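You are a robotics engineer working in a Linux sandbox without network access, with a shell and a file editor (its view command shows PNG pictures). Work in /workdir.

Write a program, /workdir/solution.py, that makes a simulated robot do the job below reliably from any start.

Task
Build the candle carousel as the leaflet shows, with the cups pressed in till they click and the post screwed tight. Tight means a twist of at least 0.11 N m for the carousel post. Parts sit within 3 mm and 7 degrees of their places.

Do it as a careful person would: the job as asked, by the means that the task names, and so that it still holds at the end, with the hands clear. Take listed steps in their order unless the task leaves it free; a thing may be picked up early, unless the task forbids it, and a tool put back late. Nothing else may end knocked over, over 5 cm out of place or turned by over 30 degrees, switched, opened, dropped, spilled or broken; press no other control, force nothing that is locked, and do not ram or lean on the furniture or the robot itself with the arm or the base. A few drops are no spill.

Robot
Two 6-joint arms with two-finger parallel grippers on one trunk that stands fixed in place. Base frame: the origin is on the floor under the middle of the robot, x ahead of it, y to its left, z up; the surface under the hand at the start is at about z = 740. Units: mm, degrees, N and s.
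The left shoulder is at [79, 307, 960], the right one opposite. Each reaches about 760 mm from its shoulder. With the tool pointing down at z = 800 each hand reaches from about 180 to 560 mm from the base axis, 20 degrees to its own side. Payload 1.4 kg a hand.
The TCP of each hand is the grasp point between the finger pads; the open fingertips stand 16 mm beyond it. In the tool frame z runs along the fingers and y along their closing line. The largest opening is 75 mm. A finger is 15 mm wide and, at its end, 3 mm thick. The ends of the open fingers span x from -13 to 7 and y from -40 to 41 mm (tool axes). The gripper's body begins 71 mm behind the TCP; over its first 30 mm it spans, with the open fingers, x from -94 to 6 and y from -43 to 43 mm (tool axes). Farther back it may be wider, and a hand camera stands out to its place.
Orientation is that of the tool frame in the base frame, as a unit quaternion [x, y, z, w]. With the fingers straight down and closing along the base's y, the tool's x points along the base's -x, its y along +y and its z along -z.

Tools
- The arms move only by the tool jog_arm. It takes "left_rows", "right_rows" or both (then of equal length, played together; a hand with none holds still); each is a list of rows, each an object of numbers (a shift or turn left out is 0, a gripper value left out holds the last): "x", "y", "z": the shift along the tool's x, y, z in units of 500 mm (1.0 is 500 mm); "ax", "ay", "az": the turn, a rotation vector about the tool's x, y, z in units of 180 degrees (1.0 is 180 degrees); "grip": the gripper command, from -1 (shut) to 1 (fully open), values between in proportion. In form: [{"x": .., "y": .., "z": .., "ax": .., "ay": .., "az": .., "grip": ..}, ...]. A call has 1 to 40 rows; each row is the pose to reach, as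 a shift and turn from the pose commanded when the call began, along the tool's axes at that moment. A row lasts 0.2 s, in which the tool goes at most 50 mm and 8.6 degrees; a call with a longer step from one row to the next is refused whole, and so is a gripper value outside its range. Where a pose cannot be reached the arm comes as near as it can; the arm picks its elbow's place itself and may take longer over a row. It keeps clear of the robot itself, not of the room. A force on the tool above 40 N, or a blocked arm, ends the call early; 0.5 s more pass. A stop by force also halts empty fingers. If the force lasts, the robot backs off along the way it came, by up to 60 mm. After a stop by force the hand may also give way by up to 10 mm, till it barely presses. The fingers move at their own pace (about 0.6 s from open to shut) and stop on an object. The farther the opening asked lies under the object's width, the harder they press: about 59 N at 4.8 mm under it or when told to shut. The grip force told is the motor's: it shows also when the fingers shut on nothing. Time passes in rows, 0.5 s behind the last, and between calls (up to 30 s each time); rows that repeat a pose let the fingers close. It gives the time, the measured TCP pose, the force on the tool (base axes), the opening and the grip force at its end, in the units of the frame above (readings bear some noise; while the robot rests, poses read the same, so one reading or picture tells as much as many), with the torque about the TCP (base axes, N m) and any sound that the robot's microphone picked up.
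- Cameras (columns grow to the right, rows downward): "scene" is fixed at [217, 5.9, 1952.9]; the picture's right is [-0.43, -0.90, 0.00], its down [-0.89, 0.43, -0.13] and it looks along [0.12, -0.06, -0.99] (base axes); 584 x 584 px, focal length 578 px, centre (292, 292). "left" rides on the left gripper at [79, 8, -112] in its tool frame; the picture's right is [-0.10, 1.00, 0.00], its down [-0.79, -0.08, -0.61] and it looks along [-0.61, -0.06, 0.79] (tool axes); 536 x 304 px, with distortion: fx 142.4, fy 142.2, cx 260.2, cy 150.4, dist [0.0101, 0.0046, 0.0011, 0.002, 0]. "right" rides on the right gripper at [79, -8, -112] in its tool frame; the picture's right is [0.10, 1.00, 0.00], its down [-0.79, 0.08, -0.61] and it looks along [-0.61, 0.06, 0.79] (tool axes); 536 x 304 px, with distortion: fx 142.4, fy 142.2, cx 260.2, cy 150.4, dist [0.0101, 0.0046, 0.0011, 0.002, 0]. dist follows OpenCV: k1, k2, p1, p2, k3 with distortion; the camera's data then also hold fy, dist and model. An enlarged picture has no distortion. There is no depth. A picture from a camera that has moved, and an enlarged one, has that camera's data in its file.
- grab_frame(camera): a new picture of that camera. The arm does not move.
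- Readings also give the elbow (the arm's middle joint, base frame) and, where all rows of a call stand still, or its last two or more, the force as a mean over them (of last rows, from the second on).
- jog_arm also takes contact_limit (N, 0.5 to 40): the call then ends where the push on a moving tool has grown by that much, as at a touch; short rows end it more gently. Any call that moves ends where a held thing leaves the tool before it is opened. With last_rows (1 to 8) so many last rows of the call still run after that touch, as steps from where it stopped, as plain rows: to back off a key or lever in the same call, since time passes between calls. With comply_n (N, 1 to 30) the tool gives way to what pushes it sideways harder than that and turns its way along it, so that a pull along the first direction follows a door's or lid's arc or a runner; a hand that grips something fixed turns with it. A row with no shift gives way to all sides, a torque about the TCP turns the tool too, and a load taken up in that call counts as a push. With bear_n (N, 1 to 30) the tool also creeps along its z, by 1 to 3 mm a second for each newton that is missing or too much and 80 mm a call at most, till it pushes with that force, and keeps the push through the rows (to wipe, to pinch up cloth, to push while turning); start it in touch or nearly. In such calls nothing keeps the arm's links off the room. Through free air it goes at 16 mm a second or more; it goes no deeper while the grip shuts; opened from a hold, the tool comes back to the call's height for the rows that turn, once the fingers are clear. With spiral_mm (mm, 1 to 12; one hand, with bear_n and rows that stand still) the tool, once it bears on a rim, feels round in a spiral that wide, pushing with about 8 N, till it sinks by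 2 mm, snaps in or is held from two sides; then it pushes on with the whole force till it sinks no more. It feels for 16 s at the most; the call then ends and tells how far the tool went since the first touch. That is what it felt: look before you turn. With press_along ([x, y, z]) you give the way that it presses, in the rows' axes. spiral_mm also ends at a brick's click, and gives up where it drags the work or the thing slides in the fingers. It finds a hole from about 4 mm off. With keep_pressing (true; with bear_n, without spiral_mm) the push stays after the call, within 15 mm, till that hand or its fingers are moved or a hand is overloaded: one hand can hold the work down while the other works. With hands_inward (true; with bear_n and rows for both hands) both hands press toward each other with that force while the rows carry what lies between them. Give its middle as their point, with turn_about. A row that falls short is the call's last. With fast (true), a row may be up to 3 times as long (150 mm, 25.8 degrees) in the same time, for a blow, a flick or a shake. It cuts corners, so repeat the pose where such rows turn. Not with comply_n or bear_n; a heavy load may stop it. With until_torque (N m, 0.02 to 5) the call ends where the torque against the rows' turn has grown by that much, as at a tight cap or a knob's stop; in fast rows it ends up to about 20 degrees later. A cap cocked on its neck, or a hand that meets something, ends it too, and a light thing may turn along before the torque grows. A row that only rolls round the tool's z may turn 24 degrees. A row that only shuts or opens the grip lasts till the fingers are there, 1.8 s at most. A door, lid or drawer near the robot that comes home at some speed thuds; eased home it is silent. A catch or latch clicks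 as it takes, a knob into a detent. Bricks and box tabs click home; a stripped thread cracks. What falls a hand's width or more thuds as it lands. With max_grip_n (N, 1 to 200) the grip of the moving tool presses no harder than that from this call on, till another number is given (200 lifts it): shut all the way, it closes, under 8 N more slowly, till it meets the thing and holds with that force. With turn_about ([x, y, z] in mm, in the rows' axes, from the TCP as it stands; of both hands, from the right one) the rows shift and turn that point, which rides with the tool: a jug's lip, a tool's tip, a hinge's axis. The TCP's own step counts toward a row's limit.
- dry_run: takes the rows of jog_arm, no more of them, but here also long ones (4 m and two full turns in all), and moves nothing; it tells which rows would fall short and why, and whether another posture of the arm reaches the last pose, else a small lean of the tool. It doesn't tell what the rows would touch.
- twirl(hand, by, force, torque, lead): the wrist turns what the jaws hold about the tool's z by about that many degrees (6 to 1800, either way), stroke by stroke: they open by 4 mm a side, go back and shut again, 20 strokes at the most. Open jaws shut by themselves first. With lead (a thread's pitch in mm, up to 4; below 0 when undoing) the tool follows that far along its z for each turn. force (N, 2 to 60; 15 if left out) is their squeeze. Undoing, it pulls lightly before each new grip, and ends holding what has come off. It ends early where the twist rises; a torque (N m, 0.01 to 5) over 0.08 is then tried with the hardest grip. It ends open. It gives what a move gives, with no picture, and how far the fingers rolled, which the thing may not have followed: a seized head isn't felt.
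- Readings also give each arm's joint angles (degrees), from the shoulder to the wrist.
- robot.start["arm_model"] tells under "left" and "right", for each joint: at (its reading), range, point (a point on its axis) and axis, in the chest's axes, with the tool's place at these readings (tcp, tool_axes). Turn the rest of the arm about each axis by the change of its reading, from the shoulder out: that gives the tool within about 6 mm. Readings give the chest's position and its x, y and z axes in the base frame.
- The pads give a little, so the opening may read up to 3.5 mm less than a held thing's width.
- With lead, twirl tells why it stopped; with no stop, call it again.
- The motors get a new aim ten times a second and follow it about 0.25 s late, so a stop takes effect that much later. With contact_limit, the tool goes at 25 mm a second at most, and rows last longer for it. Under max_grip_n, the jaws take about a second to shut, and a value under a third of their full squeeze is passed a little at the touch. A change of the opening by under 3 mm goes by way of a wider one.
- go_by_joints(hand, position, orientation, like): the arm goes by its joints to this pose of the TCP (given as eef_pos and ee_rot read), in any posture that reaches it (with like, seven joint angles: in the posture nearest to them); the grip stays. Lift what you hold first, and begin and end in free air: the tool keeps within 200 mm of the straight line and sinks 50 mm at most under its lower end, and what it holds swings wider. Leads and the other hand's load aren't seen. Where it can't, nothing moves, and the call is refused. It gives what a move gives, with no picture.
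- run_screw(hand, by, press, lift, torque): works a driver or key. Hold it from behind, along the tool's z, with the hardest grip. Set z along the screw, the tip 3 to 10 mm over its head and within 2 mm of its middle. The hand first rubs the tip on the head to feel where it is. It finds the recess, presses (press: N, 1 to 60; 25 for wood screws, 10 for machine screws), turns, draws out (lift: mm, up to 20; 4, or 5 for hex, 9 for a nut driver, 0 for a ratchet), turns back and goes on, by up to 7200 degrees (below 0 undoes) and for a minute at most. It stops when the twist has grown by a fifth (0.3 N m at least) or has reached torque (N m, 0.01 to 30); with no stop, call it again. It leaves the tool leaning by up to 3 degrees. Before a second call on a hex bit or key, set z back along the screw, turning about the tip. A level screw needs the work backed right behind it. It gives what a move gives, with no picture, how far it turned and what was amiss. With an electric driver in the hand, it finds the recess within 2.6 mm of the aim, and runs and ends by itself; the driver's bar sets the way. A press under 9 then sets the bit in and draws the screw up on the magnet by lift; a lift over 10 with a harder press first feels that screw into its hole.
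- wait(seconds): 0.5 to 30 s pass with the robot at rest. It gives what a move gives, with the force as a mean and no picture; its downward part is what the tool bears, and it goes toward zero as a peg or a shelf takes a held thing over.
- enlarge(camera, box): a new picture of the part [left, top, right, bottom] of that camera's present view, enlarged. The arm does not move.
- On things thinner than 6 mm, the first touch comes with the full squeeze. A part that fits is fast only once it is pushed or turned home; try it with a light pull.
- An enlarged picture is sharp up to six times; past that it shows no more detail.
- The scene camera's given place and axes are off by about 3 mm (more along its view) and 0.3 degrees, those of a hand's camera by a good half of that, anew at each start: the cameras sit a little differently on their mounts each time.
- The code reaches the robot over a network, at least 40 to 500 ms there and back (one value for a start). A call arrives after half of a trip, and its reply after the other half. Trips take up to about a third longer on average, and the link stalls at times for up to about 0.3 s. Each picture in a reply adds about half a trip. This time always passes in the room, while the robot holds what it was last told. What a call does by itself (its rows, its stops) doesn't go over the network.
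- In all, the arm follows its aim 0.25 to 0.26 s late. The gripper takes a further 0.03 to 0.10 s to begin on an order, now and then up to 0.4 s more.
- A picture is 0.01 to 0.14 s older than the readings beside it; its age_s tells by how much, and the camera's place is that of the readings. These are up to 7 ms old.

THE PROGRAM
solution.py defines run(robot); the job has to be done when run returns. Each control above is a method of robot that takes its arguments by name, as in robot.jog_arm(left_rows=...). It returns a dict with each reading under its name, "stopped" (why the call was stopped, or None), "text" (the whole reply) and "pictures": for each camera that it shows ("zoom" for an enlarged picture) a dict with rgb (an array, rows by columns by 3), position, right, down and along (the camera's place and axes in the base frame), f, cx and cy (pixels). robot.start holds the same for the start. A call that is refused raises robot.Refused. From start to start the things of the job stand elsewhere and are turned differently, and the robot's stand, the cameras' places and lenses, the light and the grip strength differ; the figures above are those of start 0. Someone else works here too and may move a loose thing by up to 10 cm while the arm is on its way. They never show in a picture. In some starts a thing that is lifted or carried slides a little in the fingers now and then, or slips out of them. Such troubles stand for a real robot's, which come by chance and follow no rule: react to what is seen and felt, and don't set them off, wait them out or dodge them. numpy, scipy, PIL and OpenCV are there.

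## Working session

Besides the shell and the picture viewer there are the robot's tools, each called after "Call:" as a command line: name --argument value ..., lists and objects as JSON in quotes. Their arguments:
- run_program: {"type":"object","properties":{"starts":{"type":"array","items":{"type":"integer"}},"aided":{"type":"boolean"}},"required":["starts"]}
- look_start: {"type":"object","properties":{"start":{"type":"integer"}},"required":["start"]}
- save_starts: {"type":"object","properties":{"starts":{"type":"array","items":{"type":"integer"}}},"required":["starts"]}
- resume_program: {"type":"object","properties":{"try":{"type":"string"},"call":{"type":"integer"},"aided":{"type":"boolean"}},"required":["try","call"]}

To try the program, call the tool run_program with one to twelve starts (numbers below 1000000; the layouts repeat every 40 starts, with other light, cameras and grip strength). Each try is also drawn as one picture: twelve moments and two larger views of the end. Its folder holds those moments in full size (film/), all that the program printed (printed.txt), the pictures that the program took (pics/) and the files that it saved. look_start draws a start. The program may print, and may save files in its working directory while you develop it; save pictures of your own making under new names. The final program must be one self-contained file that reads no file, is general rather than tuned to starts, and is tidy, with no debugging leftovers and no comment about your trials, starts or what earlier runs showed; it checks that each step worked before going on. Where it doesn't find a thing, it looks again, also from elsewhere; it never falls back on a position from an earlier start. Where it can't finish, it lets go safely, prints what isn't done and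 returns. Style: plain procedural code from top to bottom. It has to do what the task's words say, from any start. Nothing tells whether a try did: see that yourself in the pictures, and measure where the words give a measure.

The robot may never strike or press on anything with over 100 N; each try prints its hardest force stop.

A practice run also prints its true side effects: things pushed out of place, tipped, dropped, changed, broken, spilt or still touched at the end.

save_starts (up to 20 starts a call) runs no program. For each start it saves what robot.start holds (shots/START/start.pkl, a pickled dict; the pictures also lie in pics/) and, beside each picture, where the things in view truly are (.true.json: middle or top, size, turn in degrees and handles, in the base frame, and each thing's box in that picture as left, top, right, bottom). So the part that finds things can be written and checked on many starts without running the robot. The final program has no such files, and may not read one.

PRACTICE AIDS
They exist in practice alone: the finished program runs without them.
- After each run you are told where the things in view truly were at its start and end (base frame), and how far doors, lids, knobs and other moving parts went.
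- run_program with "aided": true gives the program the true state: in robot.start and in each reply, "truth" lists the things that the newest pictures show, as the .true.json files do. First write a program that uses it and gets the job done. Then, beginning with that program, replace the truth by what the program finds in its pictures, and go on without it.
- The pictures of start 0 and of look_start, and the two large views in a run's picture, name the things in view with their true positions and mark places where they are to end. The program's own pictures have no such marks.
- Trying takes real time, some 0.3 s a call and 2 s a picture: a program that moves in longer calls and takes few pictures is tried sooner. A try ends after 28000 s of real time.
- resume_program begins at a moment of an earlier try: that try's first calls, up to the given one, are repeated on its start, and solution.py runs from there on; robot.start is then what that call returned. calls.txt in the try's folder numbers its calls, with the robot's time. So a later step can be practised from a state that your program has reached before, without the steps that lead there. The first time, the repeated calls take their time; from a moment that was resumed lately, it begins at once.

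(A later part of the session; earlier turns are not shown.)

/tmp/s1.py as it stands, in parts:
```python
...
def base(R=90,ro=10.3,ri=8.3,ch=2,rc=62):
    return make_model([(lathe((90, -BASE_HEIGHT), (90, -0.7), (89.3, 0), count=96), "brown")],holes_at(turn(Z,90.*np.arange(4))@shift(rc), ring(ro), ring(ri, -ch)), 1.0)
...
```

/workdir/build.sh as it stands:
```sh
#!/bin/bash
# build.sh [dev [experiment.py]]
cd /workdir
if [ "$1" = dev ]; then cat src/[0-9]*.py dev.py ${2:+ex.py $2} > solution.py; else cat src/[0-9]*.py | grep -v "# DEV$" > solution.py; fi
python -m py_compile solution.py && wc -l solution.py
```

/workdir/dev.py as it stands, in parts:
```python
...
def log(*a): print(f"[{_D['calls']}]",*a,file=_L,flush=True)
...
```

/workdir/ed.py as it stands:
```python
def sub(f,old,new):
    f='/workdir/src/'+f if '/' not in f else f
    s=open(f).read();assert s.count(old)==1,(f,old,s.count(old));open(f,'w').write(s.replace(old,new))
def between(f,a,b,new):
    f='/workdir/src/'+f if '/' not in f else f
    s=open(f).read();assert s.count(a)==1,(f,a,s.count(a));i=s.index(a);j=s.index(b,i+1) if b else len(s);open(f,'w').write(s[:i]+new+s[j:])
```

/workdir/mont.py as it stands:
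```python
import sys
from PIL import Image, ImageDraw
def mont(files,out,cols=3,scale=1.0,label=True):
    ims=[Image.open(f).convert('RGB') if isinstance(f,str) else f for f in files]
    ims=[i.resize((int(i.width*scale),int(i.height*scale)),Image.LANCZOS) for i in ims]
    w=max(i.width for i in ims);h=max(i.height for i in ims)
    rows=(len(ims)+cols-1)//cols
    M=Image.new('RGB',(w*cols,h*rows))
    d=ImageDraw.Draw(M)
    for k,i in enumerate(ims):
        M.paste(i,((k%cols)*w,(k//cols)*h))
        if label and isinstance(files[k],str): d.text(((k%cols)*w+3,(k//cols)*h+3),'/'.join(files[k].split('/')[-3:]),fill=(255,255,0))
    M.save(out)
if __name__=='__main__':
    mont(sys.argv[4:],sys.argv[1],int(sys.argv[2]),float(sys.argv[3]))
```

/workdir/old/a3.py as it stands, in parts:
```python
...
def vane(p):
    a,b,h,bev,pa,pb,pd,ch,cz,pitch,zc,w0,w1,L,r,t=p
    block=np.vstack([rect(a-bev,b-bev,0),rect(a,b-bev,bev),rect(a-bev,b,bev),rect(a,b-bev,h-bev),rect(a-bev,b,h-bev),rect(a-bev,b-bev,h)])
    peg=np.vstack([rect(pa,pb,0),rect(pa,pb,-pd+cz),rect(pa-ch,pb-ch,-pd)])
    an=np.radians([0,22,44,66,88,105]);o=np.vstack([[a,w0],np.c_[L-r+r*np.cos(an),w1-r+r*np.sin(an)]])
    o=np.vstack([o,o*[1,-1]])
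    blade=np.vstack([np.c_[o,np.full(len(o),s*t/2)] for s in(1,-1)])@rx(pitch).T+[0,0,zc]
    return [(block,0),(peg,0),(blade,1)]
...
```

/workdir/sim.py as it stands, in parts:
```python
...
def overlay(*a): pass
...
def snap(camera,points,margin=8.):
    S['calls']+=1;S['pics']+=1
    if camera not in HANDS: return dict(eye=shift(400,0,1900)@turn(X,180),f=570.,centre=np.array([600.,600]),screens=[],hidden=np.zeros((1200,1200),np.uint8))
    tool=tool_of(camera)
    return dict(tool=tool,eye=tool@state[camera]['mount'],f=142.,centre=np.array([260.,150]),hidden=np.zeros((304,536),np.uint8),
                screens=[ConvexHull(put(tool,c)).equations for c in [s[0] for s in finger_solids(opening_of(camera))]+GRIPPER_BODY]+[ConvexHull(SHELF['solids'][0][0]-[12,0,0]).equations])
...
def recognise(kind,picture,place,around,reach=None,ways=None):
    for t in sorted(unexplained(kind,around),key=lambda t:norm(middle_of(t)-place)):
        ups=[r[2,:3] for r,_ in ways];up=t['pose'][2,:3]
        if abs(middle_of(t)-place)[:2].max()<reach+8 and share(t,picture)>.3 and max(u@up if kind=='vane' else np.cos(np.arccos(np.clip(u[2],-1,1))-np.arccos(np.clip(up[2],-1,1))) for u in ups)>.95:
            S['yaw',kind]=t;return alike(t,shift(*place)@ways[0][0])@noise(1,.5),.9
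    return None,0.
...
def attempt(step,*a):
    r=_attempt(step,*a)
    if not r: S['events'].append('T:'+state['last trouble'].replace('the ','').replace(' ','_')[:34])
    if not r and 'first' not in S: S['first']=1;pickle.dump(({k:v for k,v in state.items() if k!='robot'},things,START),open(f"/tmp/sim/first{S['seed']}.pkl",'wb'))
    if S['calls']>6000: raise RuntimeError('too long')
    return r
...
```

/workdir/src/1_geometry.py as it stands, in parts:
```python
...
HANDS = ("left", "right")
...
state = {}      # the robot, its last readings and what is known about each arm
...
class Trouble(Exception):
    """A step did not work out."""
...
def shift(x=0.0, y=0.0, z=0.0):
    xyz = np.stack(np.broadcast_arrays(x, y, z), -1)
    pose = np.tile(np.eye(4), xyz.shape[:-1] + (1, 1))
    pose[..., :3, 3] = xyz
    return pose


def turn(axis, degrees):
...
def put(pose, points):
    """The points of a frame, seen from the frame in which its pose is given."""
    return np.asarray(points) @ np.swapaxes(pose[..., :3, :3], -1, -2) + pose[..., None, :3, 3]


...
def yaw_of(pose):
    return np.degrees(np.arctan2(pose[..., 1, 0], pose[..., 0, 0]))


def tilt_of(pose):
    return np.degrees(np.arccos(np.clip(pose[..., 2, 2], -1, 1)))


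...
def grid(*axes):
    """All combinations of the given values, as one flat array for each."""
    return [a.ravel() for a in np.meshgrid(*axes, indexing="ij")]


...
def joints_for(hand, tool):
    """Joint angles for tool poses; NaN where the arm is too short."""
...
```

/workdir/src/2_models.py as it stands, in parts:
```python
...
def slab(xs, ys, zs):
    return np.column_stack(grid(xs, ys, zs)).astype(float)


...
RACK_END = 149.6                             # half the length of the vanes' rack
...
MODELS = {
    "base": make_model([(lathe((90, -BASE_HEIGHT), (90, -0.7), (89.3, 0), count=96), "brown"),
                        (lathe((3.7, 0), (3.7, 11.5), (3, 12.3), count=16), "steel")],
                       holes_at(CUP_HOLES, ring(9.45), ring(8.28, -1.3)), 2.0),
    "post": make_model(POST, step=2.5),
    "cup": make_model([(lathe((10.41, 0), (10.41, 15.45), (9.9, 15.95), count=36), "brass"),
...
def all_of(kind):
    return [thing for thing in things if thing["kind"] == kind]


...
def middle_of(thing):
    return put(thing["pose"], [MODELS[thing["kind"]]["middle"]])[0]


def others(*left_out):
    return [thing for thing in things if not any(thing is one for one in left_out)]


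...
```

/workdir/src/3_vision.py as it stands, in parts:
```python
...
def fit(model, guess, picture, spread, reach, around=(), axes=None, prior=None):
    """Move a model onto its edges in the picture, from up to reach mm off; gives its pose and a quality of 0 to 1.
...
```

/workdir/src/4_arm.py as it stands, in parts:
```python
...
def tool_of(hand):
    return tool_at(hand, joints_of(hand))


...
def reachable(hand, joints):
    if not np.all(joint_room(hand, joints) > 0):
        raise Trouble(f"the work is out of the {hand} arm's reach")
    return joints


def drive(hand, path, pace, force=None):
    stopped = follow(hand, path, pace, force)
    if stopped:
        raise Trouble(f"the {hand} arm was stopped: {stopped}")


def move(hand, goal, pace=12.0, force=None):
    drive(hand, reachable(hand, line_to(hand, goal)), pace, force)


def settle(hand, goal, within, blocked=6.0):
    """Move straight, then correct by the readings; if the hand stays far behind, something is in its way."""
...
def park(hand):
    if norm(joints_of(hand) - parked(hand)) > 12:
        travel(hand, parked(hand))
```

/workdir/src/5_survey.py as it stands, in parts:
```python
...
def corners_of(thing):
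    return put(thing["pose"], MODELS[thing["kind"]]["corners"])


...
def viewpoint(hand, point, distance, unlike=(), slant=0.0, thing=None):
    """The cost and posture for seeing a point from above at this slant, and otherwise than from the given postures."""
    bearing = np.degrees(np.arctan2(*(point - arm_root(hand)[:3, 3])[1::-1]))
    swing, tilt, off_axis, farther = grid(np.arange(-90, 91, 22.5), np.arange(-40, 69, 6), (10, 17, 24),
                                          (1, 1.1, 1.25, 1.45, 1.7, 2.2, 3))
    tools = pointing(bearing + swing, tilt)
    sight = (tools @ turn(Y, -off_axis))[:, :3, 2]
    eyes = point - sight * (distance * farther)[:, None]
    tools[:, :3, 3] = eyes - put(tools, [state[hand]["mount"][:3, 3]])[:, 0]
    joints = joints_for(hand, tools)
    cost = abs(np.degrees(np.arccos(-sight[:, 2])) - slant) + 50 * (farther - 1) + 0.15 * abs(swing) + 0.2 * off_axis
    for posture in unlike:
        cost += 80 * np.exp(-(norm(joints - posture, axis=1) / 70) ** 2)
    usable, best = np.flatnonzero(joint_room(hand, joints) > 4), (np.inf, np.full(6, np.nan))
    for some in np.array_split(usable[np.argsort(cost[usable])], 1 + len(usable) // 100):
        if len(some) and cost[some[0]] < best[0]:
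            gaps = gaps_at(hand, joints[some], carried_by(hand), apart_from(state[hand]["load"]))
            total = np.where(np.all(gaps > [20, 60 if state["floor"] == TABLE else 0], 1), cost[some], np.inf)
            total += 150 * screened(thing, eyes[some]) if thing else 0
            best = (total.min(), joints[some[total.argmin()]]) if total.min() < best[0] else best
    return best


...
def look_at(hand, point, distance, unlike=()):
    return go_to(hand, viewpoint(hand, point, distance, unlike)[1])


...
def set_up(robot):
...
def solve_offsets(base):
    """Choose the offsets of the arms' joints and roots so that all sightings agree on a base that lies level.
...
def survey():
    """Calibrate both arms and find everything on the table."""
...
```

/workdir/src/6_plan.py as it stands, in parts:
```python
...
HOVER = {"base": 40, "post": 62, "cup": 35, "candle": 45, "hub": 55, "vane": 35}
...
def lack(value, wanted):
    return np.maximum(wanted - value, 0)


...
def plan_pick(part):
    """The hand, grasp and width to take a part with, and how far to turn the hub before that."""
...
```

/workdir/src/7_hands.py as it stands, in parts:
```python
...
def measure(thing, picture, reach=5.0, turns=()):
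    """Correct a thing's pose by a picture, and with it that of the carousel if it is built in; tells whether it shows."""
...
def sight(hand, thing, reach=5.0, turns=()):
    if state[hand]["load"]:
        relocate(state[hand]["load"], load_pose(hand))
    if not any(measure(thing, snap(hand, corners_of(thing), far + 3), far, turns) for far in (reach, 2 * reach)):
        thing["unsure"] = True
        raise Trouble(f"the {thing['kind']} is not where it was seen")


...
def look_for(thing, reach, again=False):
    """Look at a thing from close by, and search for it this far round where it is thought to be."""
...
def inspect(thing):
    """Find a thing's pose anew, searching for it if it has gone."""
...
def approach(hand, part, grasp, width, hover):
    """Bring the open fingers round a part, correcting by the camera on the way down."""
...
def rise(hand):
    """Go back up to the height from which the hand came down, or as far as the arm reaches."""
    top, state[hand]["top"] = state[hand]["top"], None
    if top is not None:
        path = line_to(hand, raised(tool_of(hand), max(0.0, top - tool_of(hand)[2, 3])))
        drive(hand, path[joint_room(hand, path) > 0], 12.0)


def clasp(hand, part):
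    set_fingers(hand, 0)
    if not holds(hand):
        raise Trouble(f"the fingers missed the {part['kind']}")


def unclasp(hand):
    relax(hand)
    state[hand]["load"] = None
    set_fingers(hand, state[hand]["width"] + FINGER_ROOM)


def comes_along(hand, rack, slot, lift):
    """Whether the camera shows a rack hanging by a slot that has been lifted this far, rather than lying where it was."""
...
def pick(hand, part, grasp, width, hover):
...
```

```bash
cd /workdir && cat src/8_job.py dev.py ex.py e21.py e3.py
```

```text
# ---------------------------------------------------------------- the job

def carry_carousel():
    """Take the carousel to where the arms work better, if there is such a place and it is seen to be free."""
    base, seen = all_of("base")[0], []
    while plan := plan_carry(base):
        hand, grasp, width, hover, goal = plan
        near = [thing for thing in others(base, *seen) if thing["kind"] in PARTS and not thing["on"]
                and norm((middle_of(thing) - goal[:3, 3])[:2]) < 220]
        for thing in near:
            inspect(thing)
        seen += near
        if not near:
            log('carry', hand, base["pose"][:2, 3], goal[:2, 3], tilt_of(grasp))  # DEV
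            state["carousel goal"] = goal
            pick(hand, base, grasp, width, hover)
            deliver(hand)
            return


def deliver(hand):
    """Take what is in the hand to its seat and see that it sits there, or put it on the table."""
    part = state[hand]["load"]
    goal, seat = (state["carousel goal"], None) if part["kind"] == "base" else plan_delivery(hand)
    if seat is None:
        set_down(hand, goal)
        part["unsure"] = True
        return
    insert(hand, goal, *seat)
    if part["done"] and not part["fast"]:
        check_seat(hand, part)


def advance(kind):
    """Do the next thing toward building in the parts of this kind."""
    base, loaded = all_of("base")[0], [hand for hand in HANDS if state[hand]["load"]]
    inspected = [thing for thing in things if thing["unsure"] and not is_held(thing) and (thing["done"] or not loaded)]
    for thing in inspected:
        inspect(thing)
    if loaded:
        return deliver(loaded[0])
    waiting = [part for part in all_of(kind) if not part["done"]]
    if not free_seats(kind):
        return None
    if not waiting:
        state["fallen"].add(kind)
        if not find_all({kind: len(all_of(kind)) + 1}, table_pictures(0)):
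            raise Trouble(f"a {kind} was not found")
        return None
    part = state["part"] = min(waiting, key=lambda part: (part["failures"] // 2, -part["moves"],
                                                          norm(middle_of(part) - middle_of(base))))
    if kind == "post" and part["on"] is base:
        return screw(part)
    if not done_of("hub") and state["carried for"].count(kind) < 2 + part["failures"] // 2:
        state["carried for"].append(kind)
        return carry_carousel()
    part = (None if done_of("hub") else hemmed_in()) or part
    part = state["part"] = in_the_way(part) or part
    if not state["hub turns"] and not any(part is thing for thing in inspected):
        inspect(part)
    if sweep := plan_nudge(part):
        return nudge(part, *sweep)
    hand, grasp, width, degrees = plan_pick(part)
    if degrees:
        return turn_hub(all_of("hub")[0], degrees)
    pick(hand, part, grasp, width, HOVER[part["kind"]])
    return deliver(hand)


def is_held(thing):
    return any(state[hand]["load"] is root_of(thing) for hand in HANDS)


def recover():
    """After a mishap: take the push off, note where it happened and what has slipped out, and get the hands clear."""
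    call("wait", seconds=2)
    state["hub turns"] = 0
    for hand in HANDS:
        arm = state[hand]
        part = arm["load"]
        relax(hand)
        if arm["top"] is not None:
            arm["barred"].append(joints_of(hand))
        if part and not holds(hand):
            relocate(part, load_pose(hand))
            relocate(part, on_table(part))
            state["fallen"].add(part["kind"])
            part["unsure"], arm["load"] = True, None
        if not arm["load"] and arm["top"] is not None:
            unclasp(hand)
        rise(hand)


def attempt(step, *arguments):
    """Take a step; tells whether it went without a mishap."""
    try:
        step(*arguments)
        return True
    except (Trouble, ValueError, state["robot"].Refused) as trouble:
        state["last trouble"] = str(trouble)
        log('TROUBLE', trouble, __import__("traceback").format_exc() * isinstance(trouble, ValueError))  # DEV
        return False


def build(kind):
    """Build in all parts of one kind; tells whether that worked."""
    state["step"], mishaps = kind, 0
    for _ in range(30 + 16 * PARTS[kind]["count"]):
        if len(done_of(kind)) == PARTS[kind]["count"] or not free_seats(kind) or mishaps > 8:
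            break
        before = len(done_of(kind))
        if not attempt(advance, kind):
            mishaps += 1
            (state["part"] or all_of("base")[0])["failures"] += 1
            attempt(recover)
        if len(done_of(kind)) > before:
            mishaps = 0
            for hand in HANDS:
                state[hand]["barred"].clear()
        checkpoint(kind)  # DEV
    return len(done_of(kind)) == PARTS[kind]["count"]


def review():
    """Look the loosely sitting parts over once more; one that is out of place is to do again."""
    hub = all_of("hub")[0]
    inspect(hub)
    for part in done_of("vane") + done_of("candle"):
        check_seat(min(HANDS, key=lambda hand: norm(tool_of(hand)[:3, 3] - middle_of(hub))), part)


def clear_hand(hand):
    """Put down what the hand still holds, and take it out of the way."""
    part = state[hand]["load"]
    if part:
        set_down(hand, state["carousel goal"] if part["kind"] == "base" else plan_set_aside(hand))
    park(hand)


def run(robot):
    set_up(robot)
    if any(attempt(survey) for _ in range(3)):
        for _ in range(4):
            if not all(build(kind) for kind in PARTS):
                break
            if attempt(review) and all(len(done_of(kind)) == part["count"] for kind, part in PARTS.items()):
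                break
    for hand in HANDS:
        if not attempt(clear_hand, hand):
            attempt(recover)
            attempt(clear_hand, hand)
    missing = [f"{part['count'] - len(done_of(kind))} x {kind}" for kind, part in PARTS.items()
               if len(done_of(kind)) < part["count"]]
    print(f"Not built in: {', '.join(missing)} ({state['last trouble']})." if missing else "The carousel is built.")


# ======== development hooks (not part of the solution)
import pickle as _pk, time as _tm, traceback as _tb, os as _os
np.set_printoptions(precision=2,suppress=True,linewidth=170)
_L=open('dev.txt','w');_D=dict(n=0,calls=0,truth={},rec=[],t0=_tm.time());_os.makedirs('ov',exist_ok=True)
def log(*a): print(f"[{_D['calls']}]",*a,file=_L,flush=True)
_print=print
def print(*a,**k):
    _print(*a,**k)
    if 'file' not in k: log('PRINT',*a)
class _Robot:
    def __init__(s,r): s.r=r;s.start=r.start;s.Refused=r.Refused;_D['truth0']=r.start.get('truth')
    def __getattr__(s,n):
        def f(**k):
            _D['calls']+=1;r=getattr(s.r,n)(**k)
            if r.get('truth'): _D['truth']=r['truth']
            if r.get('stopped'): log('STOP',n,r['stopped'])
            t=r['text']
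            if n!='enlarge':
                ex=[l for l in t.split('\n') if not any(l.startswith(x) for x in('time','left_','right_','chest','left joints','right joints'))]
                if ex: log('TEXT',n,' | '.join(ex)[:400])
            return r
        return f
_develop=develop
def develop(camera,raw):
    p=_develop(camera,raw);p['rgb']=raw['rgb'];p['id']=_D['calls'];p['cam']=camera
    _pk.dump({k:v for k,v in p.items() if k not in('shares','lab','rgb','hidden')}|dict(hidden=cv2.imencode('.png',p['hidden'])[1],things=[(t['kind'],t['pose']) for t in things],tone=state['table tone',camera],truth=_D['truth']),open(f"ov/{p['id']:04d}.pkl",'wb'))
    return p
def overlay(picture,items,name,around=()):
    im=picture['rgb'].copy()
    for model,pose in items:
        index,outline,_=visible_edges(model,pose,picture,around)
        for (u,v),o in zip(project(picture,put(pose,model['point'][index])),outline):
            im[int(v),int(u)]=(0,255,0) if o else (255,0,255)
    cv2.putText(im,name,(3,im.shape[0]-6),0,.5,(255,255,0));cv2.imwrite(f"ov/{name.split()[0]}.png",im[...,::-1])
_recognise=recognise
def recognise(kind,picture,place,*a,**k):
    pose,q=_recognise(kind,picture,place,*a,**k);_D['n']+=1
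    log('recognise',kind,'pic',picture['id'],place.round(),'q %.2f'%q,'' if pose is None else (put(pose,[MODELS[kind]['middle']])[0].round(1),Rotation.from_matrix(pose[:3,:3]).as_euler('ZYX',degrees=True).round()),'t%.0f'%(_tm.time()-_D['t0']))
    if pose is not None: overlay(picture,[(MODELS[kind],pose)],f"{picture['id']:04d}_{_D['n']}_{kind.replace(' ','')} {q:.2f}")
    return pose,q
_solve=solve_offsets
def solve_offsets(base):
    _solve(base);log('offsets',state['left']['offsets'],state['left']['root'].round(1),state['right']['offsets'],state['right']['root'].round(1),base['pose'][:2,3],'%.1f'%yaw_of(base['pose']))
_calcam=calibrate_camera
def calibrate_camera(hand):
    r=_calcam(hand);log('mount',hand,r,state[hand]['told mount'][:3,3],state[hand]['mount'][:3,3]);return r
_NAMES={'base':'carousel base','candle':'small red candle','hub':'rotor hub','vane':'rotor vane','cup':'candle cup','post':'carousel post'}
def dump_things(truth=None):
    for t in things:
        m=middle_of(t);o=''
        c=[x for x in (truth or _D['truth0'] or []) if x['name']==_NAMES.get(t['kind'],t['kind'])]
        if c: x=min(c,key=lambda x:norm(m-x['centre']));o=f"err {m-x['centre']} true yaw {x['yaw']} tilt {x['tilt']}"
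        log('THING',t['kind'],m.round(1),Rotation.from_matrix(t['pose'][:3,:3]).as_euler('ZYX',degrees=True).round(),'done' if t['done'] else '',o)
def checkpoint(name): _pk.dump(({k:v for k,v in state.items() if k!='robot'},things,state['robot'].start),open(f"cp{_D['calls']}.pkl",'wb'));log('CHECKPOINT',name,'t %.0f'%state['reading']['time'],'real %.0f'%(_tm.time()-_D['t0']))
_survey=survey
def survey():
    r=_survey();dump_things();log('table',state['table'].ravel());checkpoint('survey');return r
_fit=fit
def _watch(f,*a,**k):
    global fit
    best=[]
    def g(m,gu,p,*x,**kk):
        r=_fit(m,gu,p,*x,**kk);best.append((r[1],r[0],p,m));return r
    fit=g
    try: return f(*a,**k),best,None
    except Trouble as e: return None,best,e
    finally: fit=_fit
_find=find
def find(thing,picture,*a,**k):
    old=thing['pose'];pose,q=_find(thing,picture,*a,**k);_D['n']+=1;kind=thing['kind'].replace(' ','')
    log('see',kind,'q %.2f'%q,'at',pose[:3,3].round(1),Rotation.from_matrix(pose[:3,:3]).as_euler('ZYX',degrees=True).round(1),'d',(pose-old)[:3,3].round(1),'rot %.1f'%norm(as_step(inv(old)@pose)[3:]))
    overlay(picture,[(MODELS[thing['kind']],pose)],f"{picture['id']:04d}_{_D['n']}_{kind} {q:.2f}",others(thing));return pose,q
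_sight_load=sight_load
def sight_load(hand):
    a=state[hand];old=a['in hand'];r,best,e=_watch(_sight_load,hand)
    if best:
        q,pose,p,m=max([best[0]]+[(b[0]-.03,*b[1:]) for b in best[1:]],key=lambda b:b[0]);_D['n']+=1
        log('load',a['load']['kind'],'q %.2f first %.2f'%(q,best[0][0]),'change',as_step(shift(z=-10)@a['in hand']@inv(old)@shift(z=10)).round(1),'w',opening_of(hand));overlay(p,[(m,pose)],f"{p['id']:04d}_{_D['n']}_load {q:.2f}")
    if e: raise e
    return r
_follow=follow
def follow(hand,path,*a,**k):
    q0=joints_of(hand);s0=state[hand]['slack'].copy();r=_follow(hand,path,*a,**k);path=[q0,*path]
    _D['rec'].append((hand,q0,np.array(path[-1]),s0,state[hand]['slack'].copy(),joints_of(hand),_D['calls'],len(path)));_pk.dump(_D['rec'],open('moves.pkl','wb'))
    if _D.get('moves'): log('MOVE want',path[-1]-q0,'miss',joints_of(hand)-path[-1],'mm',(tool_of(hand)-tool_at(hand,path[-1]))[:3,3])
    return r
def resume(robot,f):
    s,t,start=_pk.load(open(f,'rb'));state.clear();state.update(s,robot=robot,reading=robot.start if 'left_eef_pos' in robot.start else s['reading']);things[:]=t;robot.start=start
    for h in HANDS: state[h].setdefault('push',np.zeros(6));state[h].setdefault('force',None)
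    for t in things:
        for k,v in dict(failures=0,seat=None,unsure=False,moves=0,views=[],fast=t['done'] and t['kind'] in('post','cup')).items(): t.setdefault(k,v)
    for h in HANDS: state[h].setdefault('top',None);state[h].setdefault('barred',[])
    for k,v in {'step':None,'hub turns':0,'clicks':0,'carried for':[],'last trouble':'','part':things[0]}.items(): state.setdefault(k,v)
    things[0]['done']=True
    state.setdefault('table seen',np.array([[200.,state['table'][0,1]],[state['table'][1,0]-100,state['table'][1,1]]]))
    _D['calls']=int(f.split('cp')[-1][:-4])
def rd(hand,tag=''):
    r=state['reading'];log('READ',tag,tool_of(hand)[:3,3],'F',r[hand+'_contact_force'],'T',r[hand+'_torque'],'w',r[hand+'_grip_width'],r[hand+'_grasp_force'])
_run=run
def run(robot):
    robot=_Robot(robot)
    try: globals().get('experiment',_run)(robot)
    except Exception: log(_tb.format_exc());_print(_tb.format_exc()[-600:])
    log('END real %.0f s cpu %.0f s'%(_tm.time()-_D['t0'],_tm.process_time()),'rss',__import__('resource').getrusage(0).ru_maxrss//1000)
def go_on(robot,f):
    global set_up,survey
    set_up=lambda r:resume(r,f)
    survey=lambda:True
    _run(robot)
_comes=comes_along
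def comes_along(*a):
    r=_comes(*a);log('TRUTH',r,[(t['centre'],t['yaw'],t['tilt']) for t in _D['truth'] if 'vane rack' in t['name']],[(t['centre'],t['tilt']) for t in _D['truth'] if t['name']=='rotor vane' and t['centre'][2]>762]);return r
def experiment(robot):
    set_up(robot);survey();state['step']='post'
    rack=all_of('vane rack')[0];vane=max(all_of('vane'),key=lambda v:v['pose'][2,3])
    for pitch in (3,0,5.5,0,-5,0,4,0,-3,0):
        try:
            inspect(vane);vane['failures']=3
            if tilt_of(vane['pose'])>12: log('not in rack');break
            hand,grasp,width,_=plan_pick(vane)
            approach(hand,vane,grasp,width,HOVER['vane']);clasp(hand,vane);p0=vane['pose'].copy();g=inv(p0)@tool_of(hand)
            log('TRY pitch',pitch,'vane',Rotation.from_matrix(p0[:3,:3]).as_euler('ZYX',degrees=True).round(1),[(t['centre'],t['yaw'],t['tilt']) for t in _D['truth'] if 'vane rack' in t['name']])
            draw_out(hand,vane,rack,(pitch,0,-2,2,-4,4))
            up=shift(*put(p0,[(0,0,-6)])[0])@turn(Z,yaw_of(p0))@shift(z=6)@g
            settle(hand,shift(z=16)@up,.8);move(hand,up,3.,0.);drive(hand,[],3.,2.)
            unclasp(hand);rise(hand);vane['pose']=p0
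        except Trouble as e:
            log('TROUBLE',e);attempt(recover)
    for h in HANDS: park(h)
# forced drops, to practise the recovery
_R=np.random.default_rng();_D.update(drop=None,drops=0);_call=call;_pick=pick;_unclasp=unclasp
class _Cap(Exception): pass
def pick(hand,part,*a):
    p={'base':0,'post':.25,'hub':.3,'cup':.2,'candle':.2,'vane':.2}[part['kind']]
    _D['drop']=_R.uniform(25,420) if _R.random()<p and _D['drops']<5 and _D.get('last') is not part else None
    return _pick(hand,part,*a)
def unclasp(hand): _D['drop']=None;return _unclasp(hand)
def call(control,**k):
    if _tm.time()-_D['t0']>4800: raise _Cap()
    for hand in HANDS:
        rows=k.get(hand+'_rows')
        if control=='jog_arm' and rows and state[hand]['load'] and _D['drop'] is not None and 'x' in rows[0] and state[hand]['force'] is None:
            p=np.array([[r['x'],r['y'],r['z']] for r in rows])*500;d=np.cumsum(norm(np.diff(np.vstack([0*p[0],p]),axis=0),axis=1))
            if d[-1]<_D['drop']: _D['drop']-=d[-1];break
            i=int(np.argmax(d>=_D['drop']));g=float(min(1,2*(opening_of(hand)+16)/75-1));_D['drop']=None;_D['drops']+=1;_D['last']=state[hand]['load']
            _call('jog_arm',**{hand+'_rows':(rows[:i]+[dict(r,grip=g) for r in (rows+rows[-1:]*3)[i:i+3]])[:40]})
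            r=_call('jog_arm',**{hand+'_rows':[dict(grip=-1.)]});log('TROUBLE forced drop of',state[hand]['load']['kind'],'at',load_pose(hand)[:3,3].round(),'tilt %.0f'%tilt_of(load_pose(hand)))
            state['reading']=dict(r,stopped='the held thing left the tool');return state['reading']
    return _call(control,**k)
```

```bash
cd /workdir && cat /tmp/t1.py; cat off.py; cat ed.py; ls runs | tail -20; grep -h "rack lies\|TRY" runs/037_start6/dev.txt | cut -c1-150
```

```text
exec(open('/workdir/off.py').read())
fake_start(6);ims=[]
for s in (6,16,5):
    run=f'/workdir/runs/037_start{s}'
    for f in sorted(glob.glob(run+'/ov/*_0_rack.png')):
        i=int(os.path.basename(f)[:4]);p=load_pic(run,i);rack=all_of('vane rack')[0];vane=max(all_of('vane'),key=lambda v:v['pose'][2,3])
        slot=put(inv(rack['pose']),[vane['pose'][:3,3]])[0,0];far=-np.copysign(RACK_END,slot)
        out=[]
        for lift in (0,9,18):
            g=rack['pose']@shift(far)@turn(Y,np.degrees(lift/(far-slot)))@shift(-far)
            pose,q=fit(MODELS['vane rack'],g,p,(3,3,3,3,2,2),5,others(rack))
            out.append((q,(put(pose,[(slot,0,25.6)])-put(rack['pose'],[(slot,0,25.6)]))[0]))
        pose,q=fit(MODELS['vane'],vane['pose'],p,(2,2,2,2,2,2),3)
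        print(s,i,'slot %.0f'%slot,' | '.join('%.2f %s'%(q,d.round(0)) for q,d in out),'vane q %.2f'%q)
        if s==6 and i in(80,102,141,180,184,233,258,282,286,290,294,316): ims.append(f)
os.system('cd /workdir; python mont.py /tmp/m.png 3 0.9 '+' '.join(ims))
"""offline harness: loads the sources without run()"""
import glob,pickle,json,time,os,sys
for _f in sorted(glob.glob('/workdir/src/[0-9]*.py')): exec(compile(open(_f).read(),_f,'exec'))
np.set_printoptions(precision=2,suppress=True,linewidth=170)
class Fake:
    def __init__(s,start): s.start=start
def set_joints(hand,q):
    q=q-state[hand]['offsets'];state['reading']=dict(state['reading']);state['reading'][hand+'_joint angles']=np.insert(q,2,0);state['reading'][hand+'_eef_pos']=tool_at(hand,q)[:3,3]
def fake_start(n):
    set_up(Fake(pickle.load(open(f'/workdir/shots/{n}/start.pkl','rb'))))
    for h in HANDS: set_joints(h,joints_for(h, shift(300, 390 * SIDE[h], 1060) @ pointing(20 * SIDE[h], 20)))
def load_checkpoint(f):
    s,t,start=pickle.load(open(f,'rb'));state.clear();state.update(s,robot=Fake(start));things[:]=t;[state[h].setdefault('barred',[]) for h in HANDS];state.setdefault('step',None)
def load_pic(run,i,set_things=True):
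    p=pickle.load(open(f'{run}/ov/{i:04d}.pkl','rb'));L=sorted(glob.glob(f'{run}/ov/*.pkl'));k=L.index(f'{run}/ov/{i:04d}.pkl')-len(L);rgb=cv2.imread(sorted(glob.glob(f'{run}/pics/*_zoom.png'),key=lambda f:int(os.path.basename(f).split('_')[0]))[k])[...,::-1].copy()
    state['table tone',p['cam']]=p['tone'];p['rgb']=rgb;p['hidden']=cv2.imdecode(p['hidden'],0);p['shares']=colour_shares(p['cam'],rgb)
    p['lab']=cv2.GaussianBlur(cv2.cvtColor(rgb.astype(np.float32)/255,cv2.COLOR_RGB2Lab),(0,0),0.8)
    p.setdefault('screens',p.get('fingers',[])+[ConvexHull(SHELF['solids'][0][0]-[12,0,0]).equations])
    if set_things: things.clear();[add_thing(*t) for t in p['things']]
    return p
from PIL import Image
from mont import mont
def draw(picture,items,k=1,around=()):
    im=cv2.resize(picture['rgb'],None,fx=k,fy=k,interpolation=cv2.INTER_CUBIC)
    for model,pose in items:
        index,outline,_=visible_edges(model,pose,picture,around)
        for (u,v),o in zip(project(picture,put(pose,model['point'][index]))*k,outline): im[int(v),int(u)]=(0,255,0) if o else (255,0,255)
    return Image.fromarray(im)
def euler(T): return Rotation.from_matrix(T[:3,:3]).as_euler('ZYX',degrees=True)
def log(*a): print(*a)
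def sub(f,old,new):
    f='/workdir/src/'+f if '/' not in f else f
    s=open(f).read();assert s.count(old)==1,(f,old,s.count(old));open(f,'w').write(s.replace(old,new))
def between(f,a,b,new):
    f='/workdir/src/'+f if '/' not in f else f
    s=open(f).read();assert s.count(a)==1,(f,a,s.count(a));i=s.index(a);j=s.index(b,i+1) if b else len(s);open(f,'w').write(s[:i]+new+s[j:])
034_start8
035_start15
035_start16
035_start4
036_start0
036_start1
036_start10
036_start14
036_start15
036_start17
036_start18
036_start4
036_start7
036_start8
037_start0
037_start16
037_start2
037_start4
037_start5
037_start6
[76] TRY pitch 3 vane [ 0.5  4.8 -0.8] []
[80] rack lies 0.84 hangs 0.50
[98] TRY pitch 0 vane [-0.7  3.1 -0.1] []
[102] rack lies 0.63 hangs 0.55
[137] TRY pitch 0 vane [ 1.4  4.2 -0.8] []
[141] rack lies 0.84 hangs 0.87
[145] rack lies 0.89 hangs 0.89
[149] rack lies 0.87 hangs 0.89
[153] rack lies 0.86 hangs 0.88
[157] rack lies 0.82 hangs 0.90
[161] rack lies 0.88 hangs 0.89
[176] TRY pitch -5 vane [0.2 3.6 0.3] []
[180] rack lies 0.26 hangs 0.58
[184] rack lies 0.63 hangs 0.55
[205] TRY pitch 0 vane [ 0.4  3.3 -0.6] []
[209] rack lies 0.86 hangs 0.84
[229] TRY pitch 4 vane [ 0.1  3.  -0.1] []
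[233] rack lies 0.64 hangs 0.17
[254] TRY pitch 0 vane [ 0.2  2.8 -0.6] []
[258] rack lies 0.56 hangs 0.53
[278] TRY pitch -3 vane [ 0.3  2.8 -0.3] []
[282] rack lies 0.36 hangs 0.71
[286] rack lies 0.41 hangs 0.77
[290] rack lies 0.44 hangs 0.65
[294] rack lies 0.65 hangs 0.54
[312] TRY pitch 0 vane [ 0.1  3.  -0.2] []
[316] rack lies 0.55 hangs 0.51
```

```bash
cd /workdir && cat > /tmp/p.py <<'EOF'
exec(open('/workdir/ed.py').read())
between('7_hands.py','def comes_along(','def pick(','''def comes_along(hand, rack, slot):
    """Whether the camera shows that a rack has been lifted by the slot that lies this far from its middle."""
    picture = snap(hand, put(rack["pose"], slab((slot - 70, slot + 70), (-20, 20), (0, 45))))
    far_end = -np.copysign(RACK_END, slot)
    along, lift = grid((0, -5, 5), (0, 9, 18))
    guesses = rack["pose"] @ shift(far_end + along) @ turn(Y, np.degrees(lift / (far_end - slot))) @ shift(-far_end)
    pose, quality = max((fit(MODELS[rack["kind"]], guess, picture, (3, 3, 3, 3, 2, 2), 5, others(rack))
                         for guess in guesses), key=lambda result: result[1])
    log('rack q %.2f' % quality, (put(pose, [(slot, 0, 26)]) - put(rack["pose"], [(slot, 0, 26)]))[0].round(1));overlay(picture, [(MODELS[rack["kind"]], pose)], f"{picture.get('id', 0):04d}_0_rack {quality:.2f}")  # DEV
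    return quality > 0.3 and put(pose - rack["pose"], [(slot, 0, 26)])[0, Z] > 5


def draw_out(hand, vane, rack):
    """Ease a vane out of its slot with a wobble; drawn straight, it may jam there and take the rack along."""
    grasp, peg = inv(vane["pose"]) @ tool_of(hand), put(vane["pose"], [(0, 0, -6)])[0]
    upright, slot = shift(*peg) @ turn(Z, yaw_of(vane["pose"])), put(inv(rack["pose"]), [peg])[0, X]
    upright = upright @ state.pop("test error", np.eye(4))  # DEV
    measure(rack, snap(hand, corners_of(rack), 18), 15)
    phase = np.linspace(0, 1, 33)
    for wobble in (2.5, 3.5, 4.5):
        roll, pitch, yaw = wobble * np.sin(2 * np.pi * np.outer((3, 4, 5), phase))
        poses = upright @ shift(z=13 * phase) @ turn(X, roll) @ turn(Y, pitch) @ turn(Z, yaw) @ shift(z=6)
        move(hand, poses[0] @ grasp, 3.0)
        drive(hand, reachable(hand, joints_for(hand, poses[1:] @ grasp)), 6.0)
        move(hand, shift(z=20) @ poses[0] @ grasp, 4.0)
        vane["pose"] = tool_of(hand) @ inv(grasp)
        if not comes_along(hand, rack, slot):
            return
    move(hand, poses[0] @ grasp, 3.0)
    vane.update(pose=tool_of(hand) @ inv(grasp), unsure=True)
    raise Trouble("a vane sticks in its rack")


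''')
sub('5_survey.py','''    cost = abs(np.degrees(np.arccos(-sight[:, 2])) - slant) + 50 * (farther - 1) + 0.15 * abs(swing) + 0.2 * off_axis
''','''    angle = np.degrees(np.arccos(-sight[:, 2]))
    cost = abs(angle - slant) + lack(50, angle) ** 2 / 4 + 50 * (farther - 1) + 0.15 * abs(swing) + 0.2 * off_axis
''')
EOF
python /tmp/p.py; cat > e21.py <<'EOF'
def experiment(robot):
    set_up(robot);survey();state['step']='post'
    rack=all_of('vane rack')[0];vane=max(all_of('vane'),key=lambda v:v['pose'][2,3])
    for e in ((0,0,0),(0,3,0),(0,0,0),(0,-3,0),(3,0,0),(0,0,3),(0,6,0),(-3,0,-3),(0,0,0),(0,-7,0),(0,0,0)):
        try:
            inspect(vane);vane['failures']=3
            if tilt_of(vane['pose'])>12: log('not in rack');break
            hand,grasp,width,_=plan_pick(vane)
            approach(hand,vane,grasp,width,HOVER['vane']);clasp(hand,vane);p0=vane['pose'].copy();g=inv(p0)@tool_of(hand)
            log('TRY error',e,'vane',Rotation.from_matrix(p0[:3,:3]).as_euler('ZYX',degrees=True).round(1),'rack',rack['pose'][:3,3],yaw_of(rack['pose']).round(1))
            state['test error']=turn(X,e[0])@turn(Y,e[1])@turn(Z,e[2])
            draw_out(hand,vane,rack)
            up=shift(*put(p0,[(0,0,-6)])[0])@turn(Z,yaw_of(p0))@shift(z=6)@g
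            settle(hand,shift(z=16)@up,.8);move(hand,up,3.,0.);drive(hand,[],3.,2.)
            unclasp(hand);rise(hand);vane['pose']=p0
        except Trouble as e:
            log('TROUBLE',e);attempt(recover)
    for h in HANDS: park(h)
EOF
grep -n "recognise base\|offsets\|costs\|TROUBLE" runs/037_start0/dev.txt | cut -c1-200 | head -70
```

```text
3:[12] recognise base pic 12 [ 357. -166.  760.] q 0.88 (array([ 364.5, -162. ,  756.3]), array([57., -1.,  2.])) t14
4:[14] recognise base pic 14 [ 365. -162.  756.] q 0.87 (array([ 368.1, -164.3,  757.1]), array([57., -1.,  2.])) t18
5:[14] costs [0.]
6:[14] offsets [0. 0. 0. 0. 0. 0.] [0. 0. 0.] [ 0.    0.15  0.12 -0.02  1.89 -0.25] [-0.  -0.  -0.2] [ 373.02 -177.75] 57.2
7:[16] recognise base pic 16 [ 373. -178.  756.] q 0.79 (array([ 374.2, -181.5,  757.4]), array([148.,   1.,  -0.])) t23
8:[16] costs [ 2. 26.]
9:[16] offsets [0. 0. 0. 0. 0. 0.] [0. 0. 0.] [ 0.    0.08  0.04  0.12  1.22 -4.03] [ 0.  -0.  -0.9] [ 372.42 -176.71] 61.2
10:[18] recognise base pic 18 [ 372. -177.  756.] q 0.85 (array([ 371.7, -171.3,  755.6]), array([151.,  -1.,  -0.])) t30
11:[18] costs [ 9. 33. 28.]
12:[18] offsets [0. 0. 0. 0. 0. 0.] [0. 0. 0.] [-0.   -1.83  1.86  0.23  1.29 -4.19] [-0. -0. -3.] [ 365.39 -180.6 ] 61.4
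13:[21] recognise base pic 21 [ 365. -181.  756.] q 0.87 (array([ 376.3, -183. ,  768.7]), array([61.,  1., -2.])) t38
14:[21] costs [ 9. 34. 28. 34.]
15:[21] offsets [ 0.39  0.84  0.38  0.55 -0.03  0.89] [-0.5 -1.5 -0.1] [ 0.05 -1.64  1.71  0.23  1.29 -4.02] [ 0.5  1.5 -2.7] [ 366.27 -178.4 ] 61.3
16:[23] recognise base pic 23 [ 366. -178.  756.] q 0.89 (array([ 364.4, -173.4,  750.4]), array([61., -1.,  1.])) t43
17:[23] costs [12. 36. 30. 35. 36.]
18:[23] offsets [-0.66  0.61  1.14  0.01 -1.34 -1.47] [-0.3 -4.3  2.2] [-0.83 -1.14  1.29  0.24  1.29 -3.31] [ 0.3  4.3 -1.9] [ 368.77 -179.25] 59.6
19:[25] recognise base pic 25 [ 369. -179.  756.] q 0.93 (array([ 369.3, -181.1,  759.2]), array([59.,  0.,  0.])) t48
20:[25] costs [14. 39. 33. 37. 39. 39.]
21:[25] offsets [-0.84  1.09  0.22  0.52 -1.56 -1.95] [-0.4 -4.5  0.9] [-1.08 -1.07  1.23  0.25  1.29 -3.2 ] [ 0.4  4.5 -1.8] [ 369.53 -180.3 ] 59.3
22:[27] recognise base pic 27 [ 370. -180.  756.] q 0.90 (array([ 370.5, -179.9,  759.2]), array([60., -0.,  0.])) t54
23:[27] costs [16. 40. 34. 39. 40. 40. 40.]
24:[27] offsets [-0.86  0.53  0.98  0.25 -1.62 -1.93] [-0.2 -4.6 -0.1] [-0.97 -1.07  1.24  0.25  1.29 -3.21] [ 0.2  4.6 -1.8] [ 369.09 -179.54] 59.4
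25:[30] recognise base pic 30 [ 369. -180.  756.] q 0.88 (array([ 369.1, -178.2,  749.4]), array([59.,  1., -1.])) t61
26:[30] costs [21. 46. 43. 45. 46. 45. 45. 45.]
27:[30] offsets [-0.8   0.53  0.97  0.27 -1.63 -1.98] [ 0.4 -1.5 -0.1] [-0.52  0.2  -0.58  1.03  1.   -2.51] [-0.4  1.5 -2.2] [ 369.14 -176.65] 59.3
66:[52] recognise base pic 52 [ 369. -177.  756.] q 0.80 (array([ 368.3, -175.9,  757.8]), array([59., -0.,  0.])) t139
67:[52] costs [23. 47. 45. 47. 47. 47. 47. 47. 47.]
68:[52] offsets [-0.83  0.53  0.97  0.27 -1.63 -1.98] [ 0.6 -1.5 -0.1] [-0.47  0.33 -1.09  1.37  1.06 -2.54] [-0.6  1.5 -4. ] [ 369.53 -176.43] 59.3
69:[54] recognise base pic 54 [ 370. -176.  756.] q 0.86 (array([ 370.8, -175.7,  756.6]), array([59.,  0., -0.])) t150
70:[54] costs [24. 49. 46. 49. 49. 49. 48. 49. 48. 48.]
71:[54] offsets [-0.8   0.53  0.97  0.28 -1.63 -1.99] [ 0.6 -1.  -0.1] [-0.41  0.23 -0.85  1.18  1.03 -2.38] [-0.6  1.  -3.6] [ 369.32 -176.15] 59.2
72:[56] recognise base pic 56 [ 369. -176.  756.] q 0.89 (array([ 369.9, -173.7,  756.1]), array([59.,  0.,  1.])) t156
73:[56] costs [30. 55. 52. 55. 55. 55. 55. 55. 54. 54. 53.]
74:[56] offsets [-0.78  0.53  0.96  0.28 -1.63 -1.99] [ 0.5 -1.  -0.1] [-0.43  0.15 -0.69  1.11  1.04 -2.45] [-0.5  1.  -3.3] [ 369.17 -176.14] 59.2
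75:[59] recognise base pic 59 [ 369. -176.  756.] q 0.89 (array([ 366.5, -173.9,  758.3]), array([60., -0., -0.])) t165
76:[59] costs [33. 57. 54. 57. 58. 57. 57. 57. 57. 57. 57. 57.]
77:[59] offsets [-0.83  0.62  0.21  0.99 -1.7  -1.95] [ 0.8 -0.9 -2.8] [-0.3   0.15 -0.69  1.11  1.04 -2.45] [-0.8  0.9 -3.3] [ 368.66 -175.58] 59.4
78:[61] recognise base pic 61 [ 369. -176.  756.] q 0.25 (array([ 405.7, -194.3,  758.7]), array([13., -6., -4.])) t171
79:[63] recognise base pic 63 [ 369. -176.  756.] q 0.43 (array([ 464.7, -258.1,  761.6]), array([71., -8., -1.])) t178
80:[65] recognise base pic 65 [ 369. -176.  756.] q 0.39 (array([ 417.1, -237.8,  758.5]), array([128.,  -3.,  -7.])) t185
81:[67] recognise base pic 67 [ 369. -176.  756.] q 0.46 (array([ 464.5, -250.1,  757.6]), array([37., -3.,  5.])) t192
82:[69] recognise base pic 69 [ 369. -176.  756.] q 0.28 (array([ 485.4, -267.8,  759.3]), array([37., -2.,  1.])) t195
83:[71] recognise base pic 71 [ 369. -176.  756.] q 0.04 (array([ 213.6, -148.8,  756.6]), array([27.,  2., -0.])) t199
84:[73] recognise base pic 73 [ 369. -176.  756.] q 0.53 (array([ 451.1, -245.5,  744.9]), array([150.,  -4.,  -3.])) t204
```

```bash
cd /workdir && cat > /tmp/p.py <<'EOF'
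exec(open('/workdir/ed.py').read())
between('5_survey.py','    sighted, reach = 0, 20 if postures else 50','def survey','''    before, reach = len(postures), 20 if postures else 50
    sighted = 0
    for distance in distances * 2 + [340] * 2:
        postures.append(look_at(hand, base["pose"][:3, 3], max(distance, 3 * reach), postures))
        picture = snap(hand, corners_of(base), reach)
        pose, quality = recognise("base", picture, middle_of(base), others(base), reach + 25)
        if quality > 0.7:
            pose, quality = fit(MODELS["base"], pose, picture, (30, 30, 30, 10, 10, 10), 2, others(base))
            state["sightings"].append((hand, picture["joints"], inv(picture["tool"]) @ pose))
            solve_offsets(base)
            sighted, reach = sighted + 1, 15
        else:
            reach = 40 if look_for(base, 130, True) else 110
        if sighted == len(distances):
            return
    if before + sighted < 2:
        raise Trouble(f"the {hand} camera does not see the base well enough")


''')
EOF
python /tmp/p.py; ./build.sh dev e21.py; (timeout 560 python sim.py 0,2 > /tmp/sim.out 2>&1; cat /tmp/sim.out)
```

```text
2318 solution.py
2 ok c760 p17 t5 52s 
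0 ok c821 p19 t6 72s 
```

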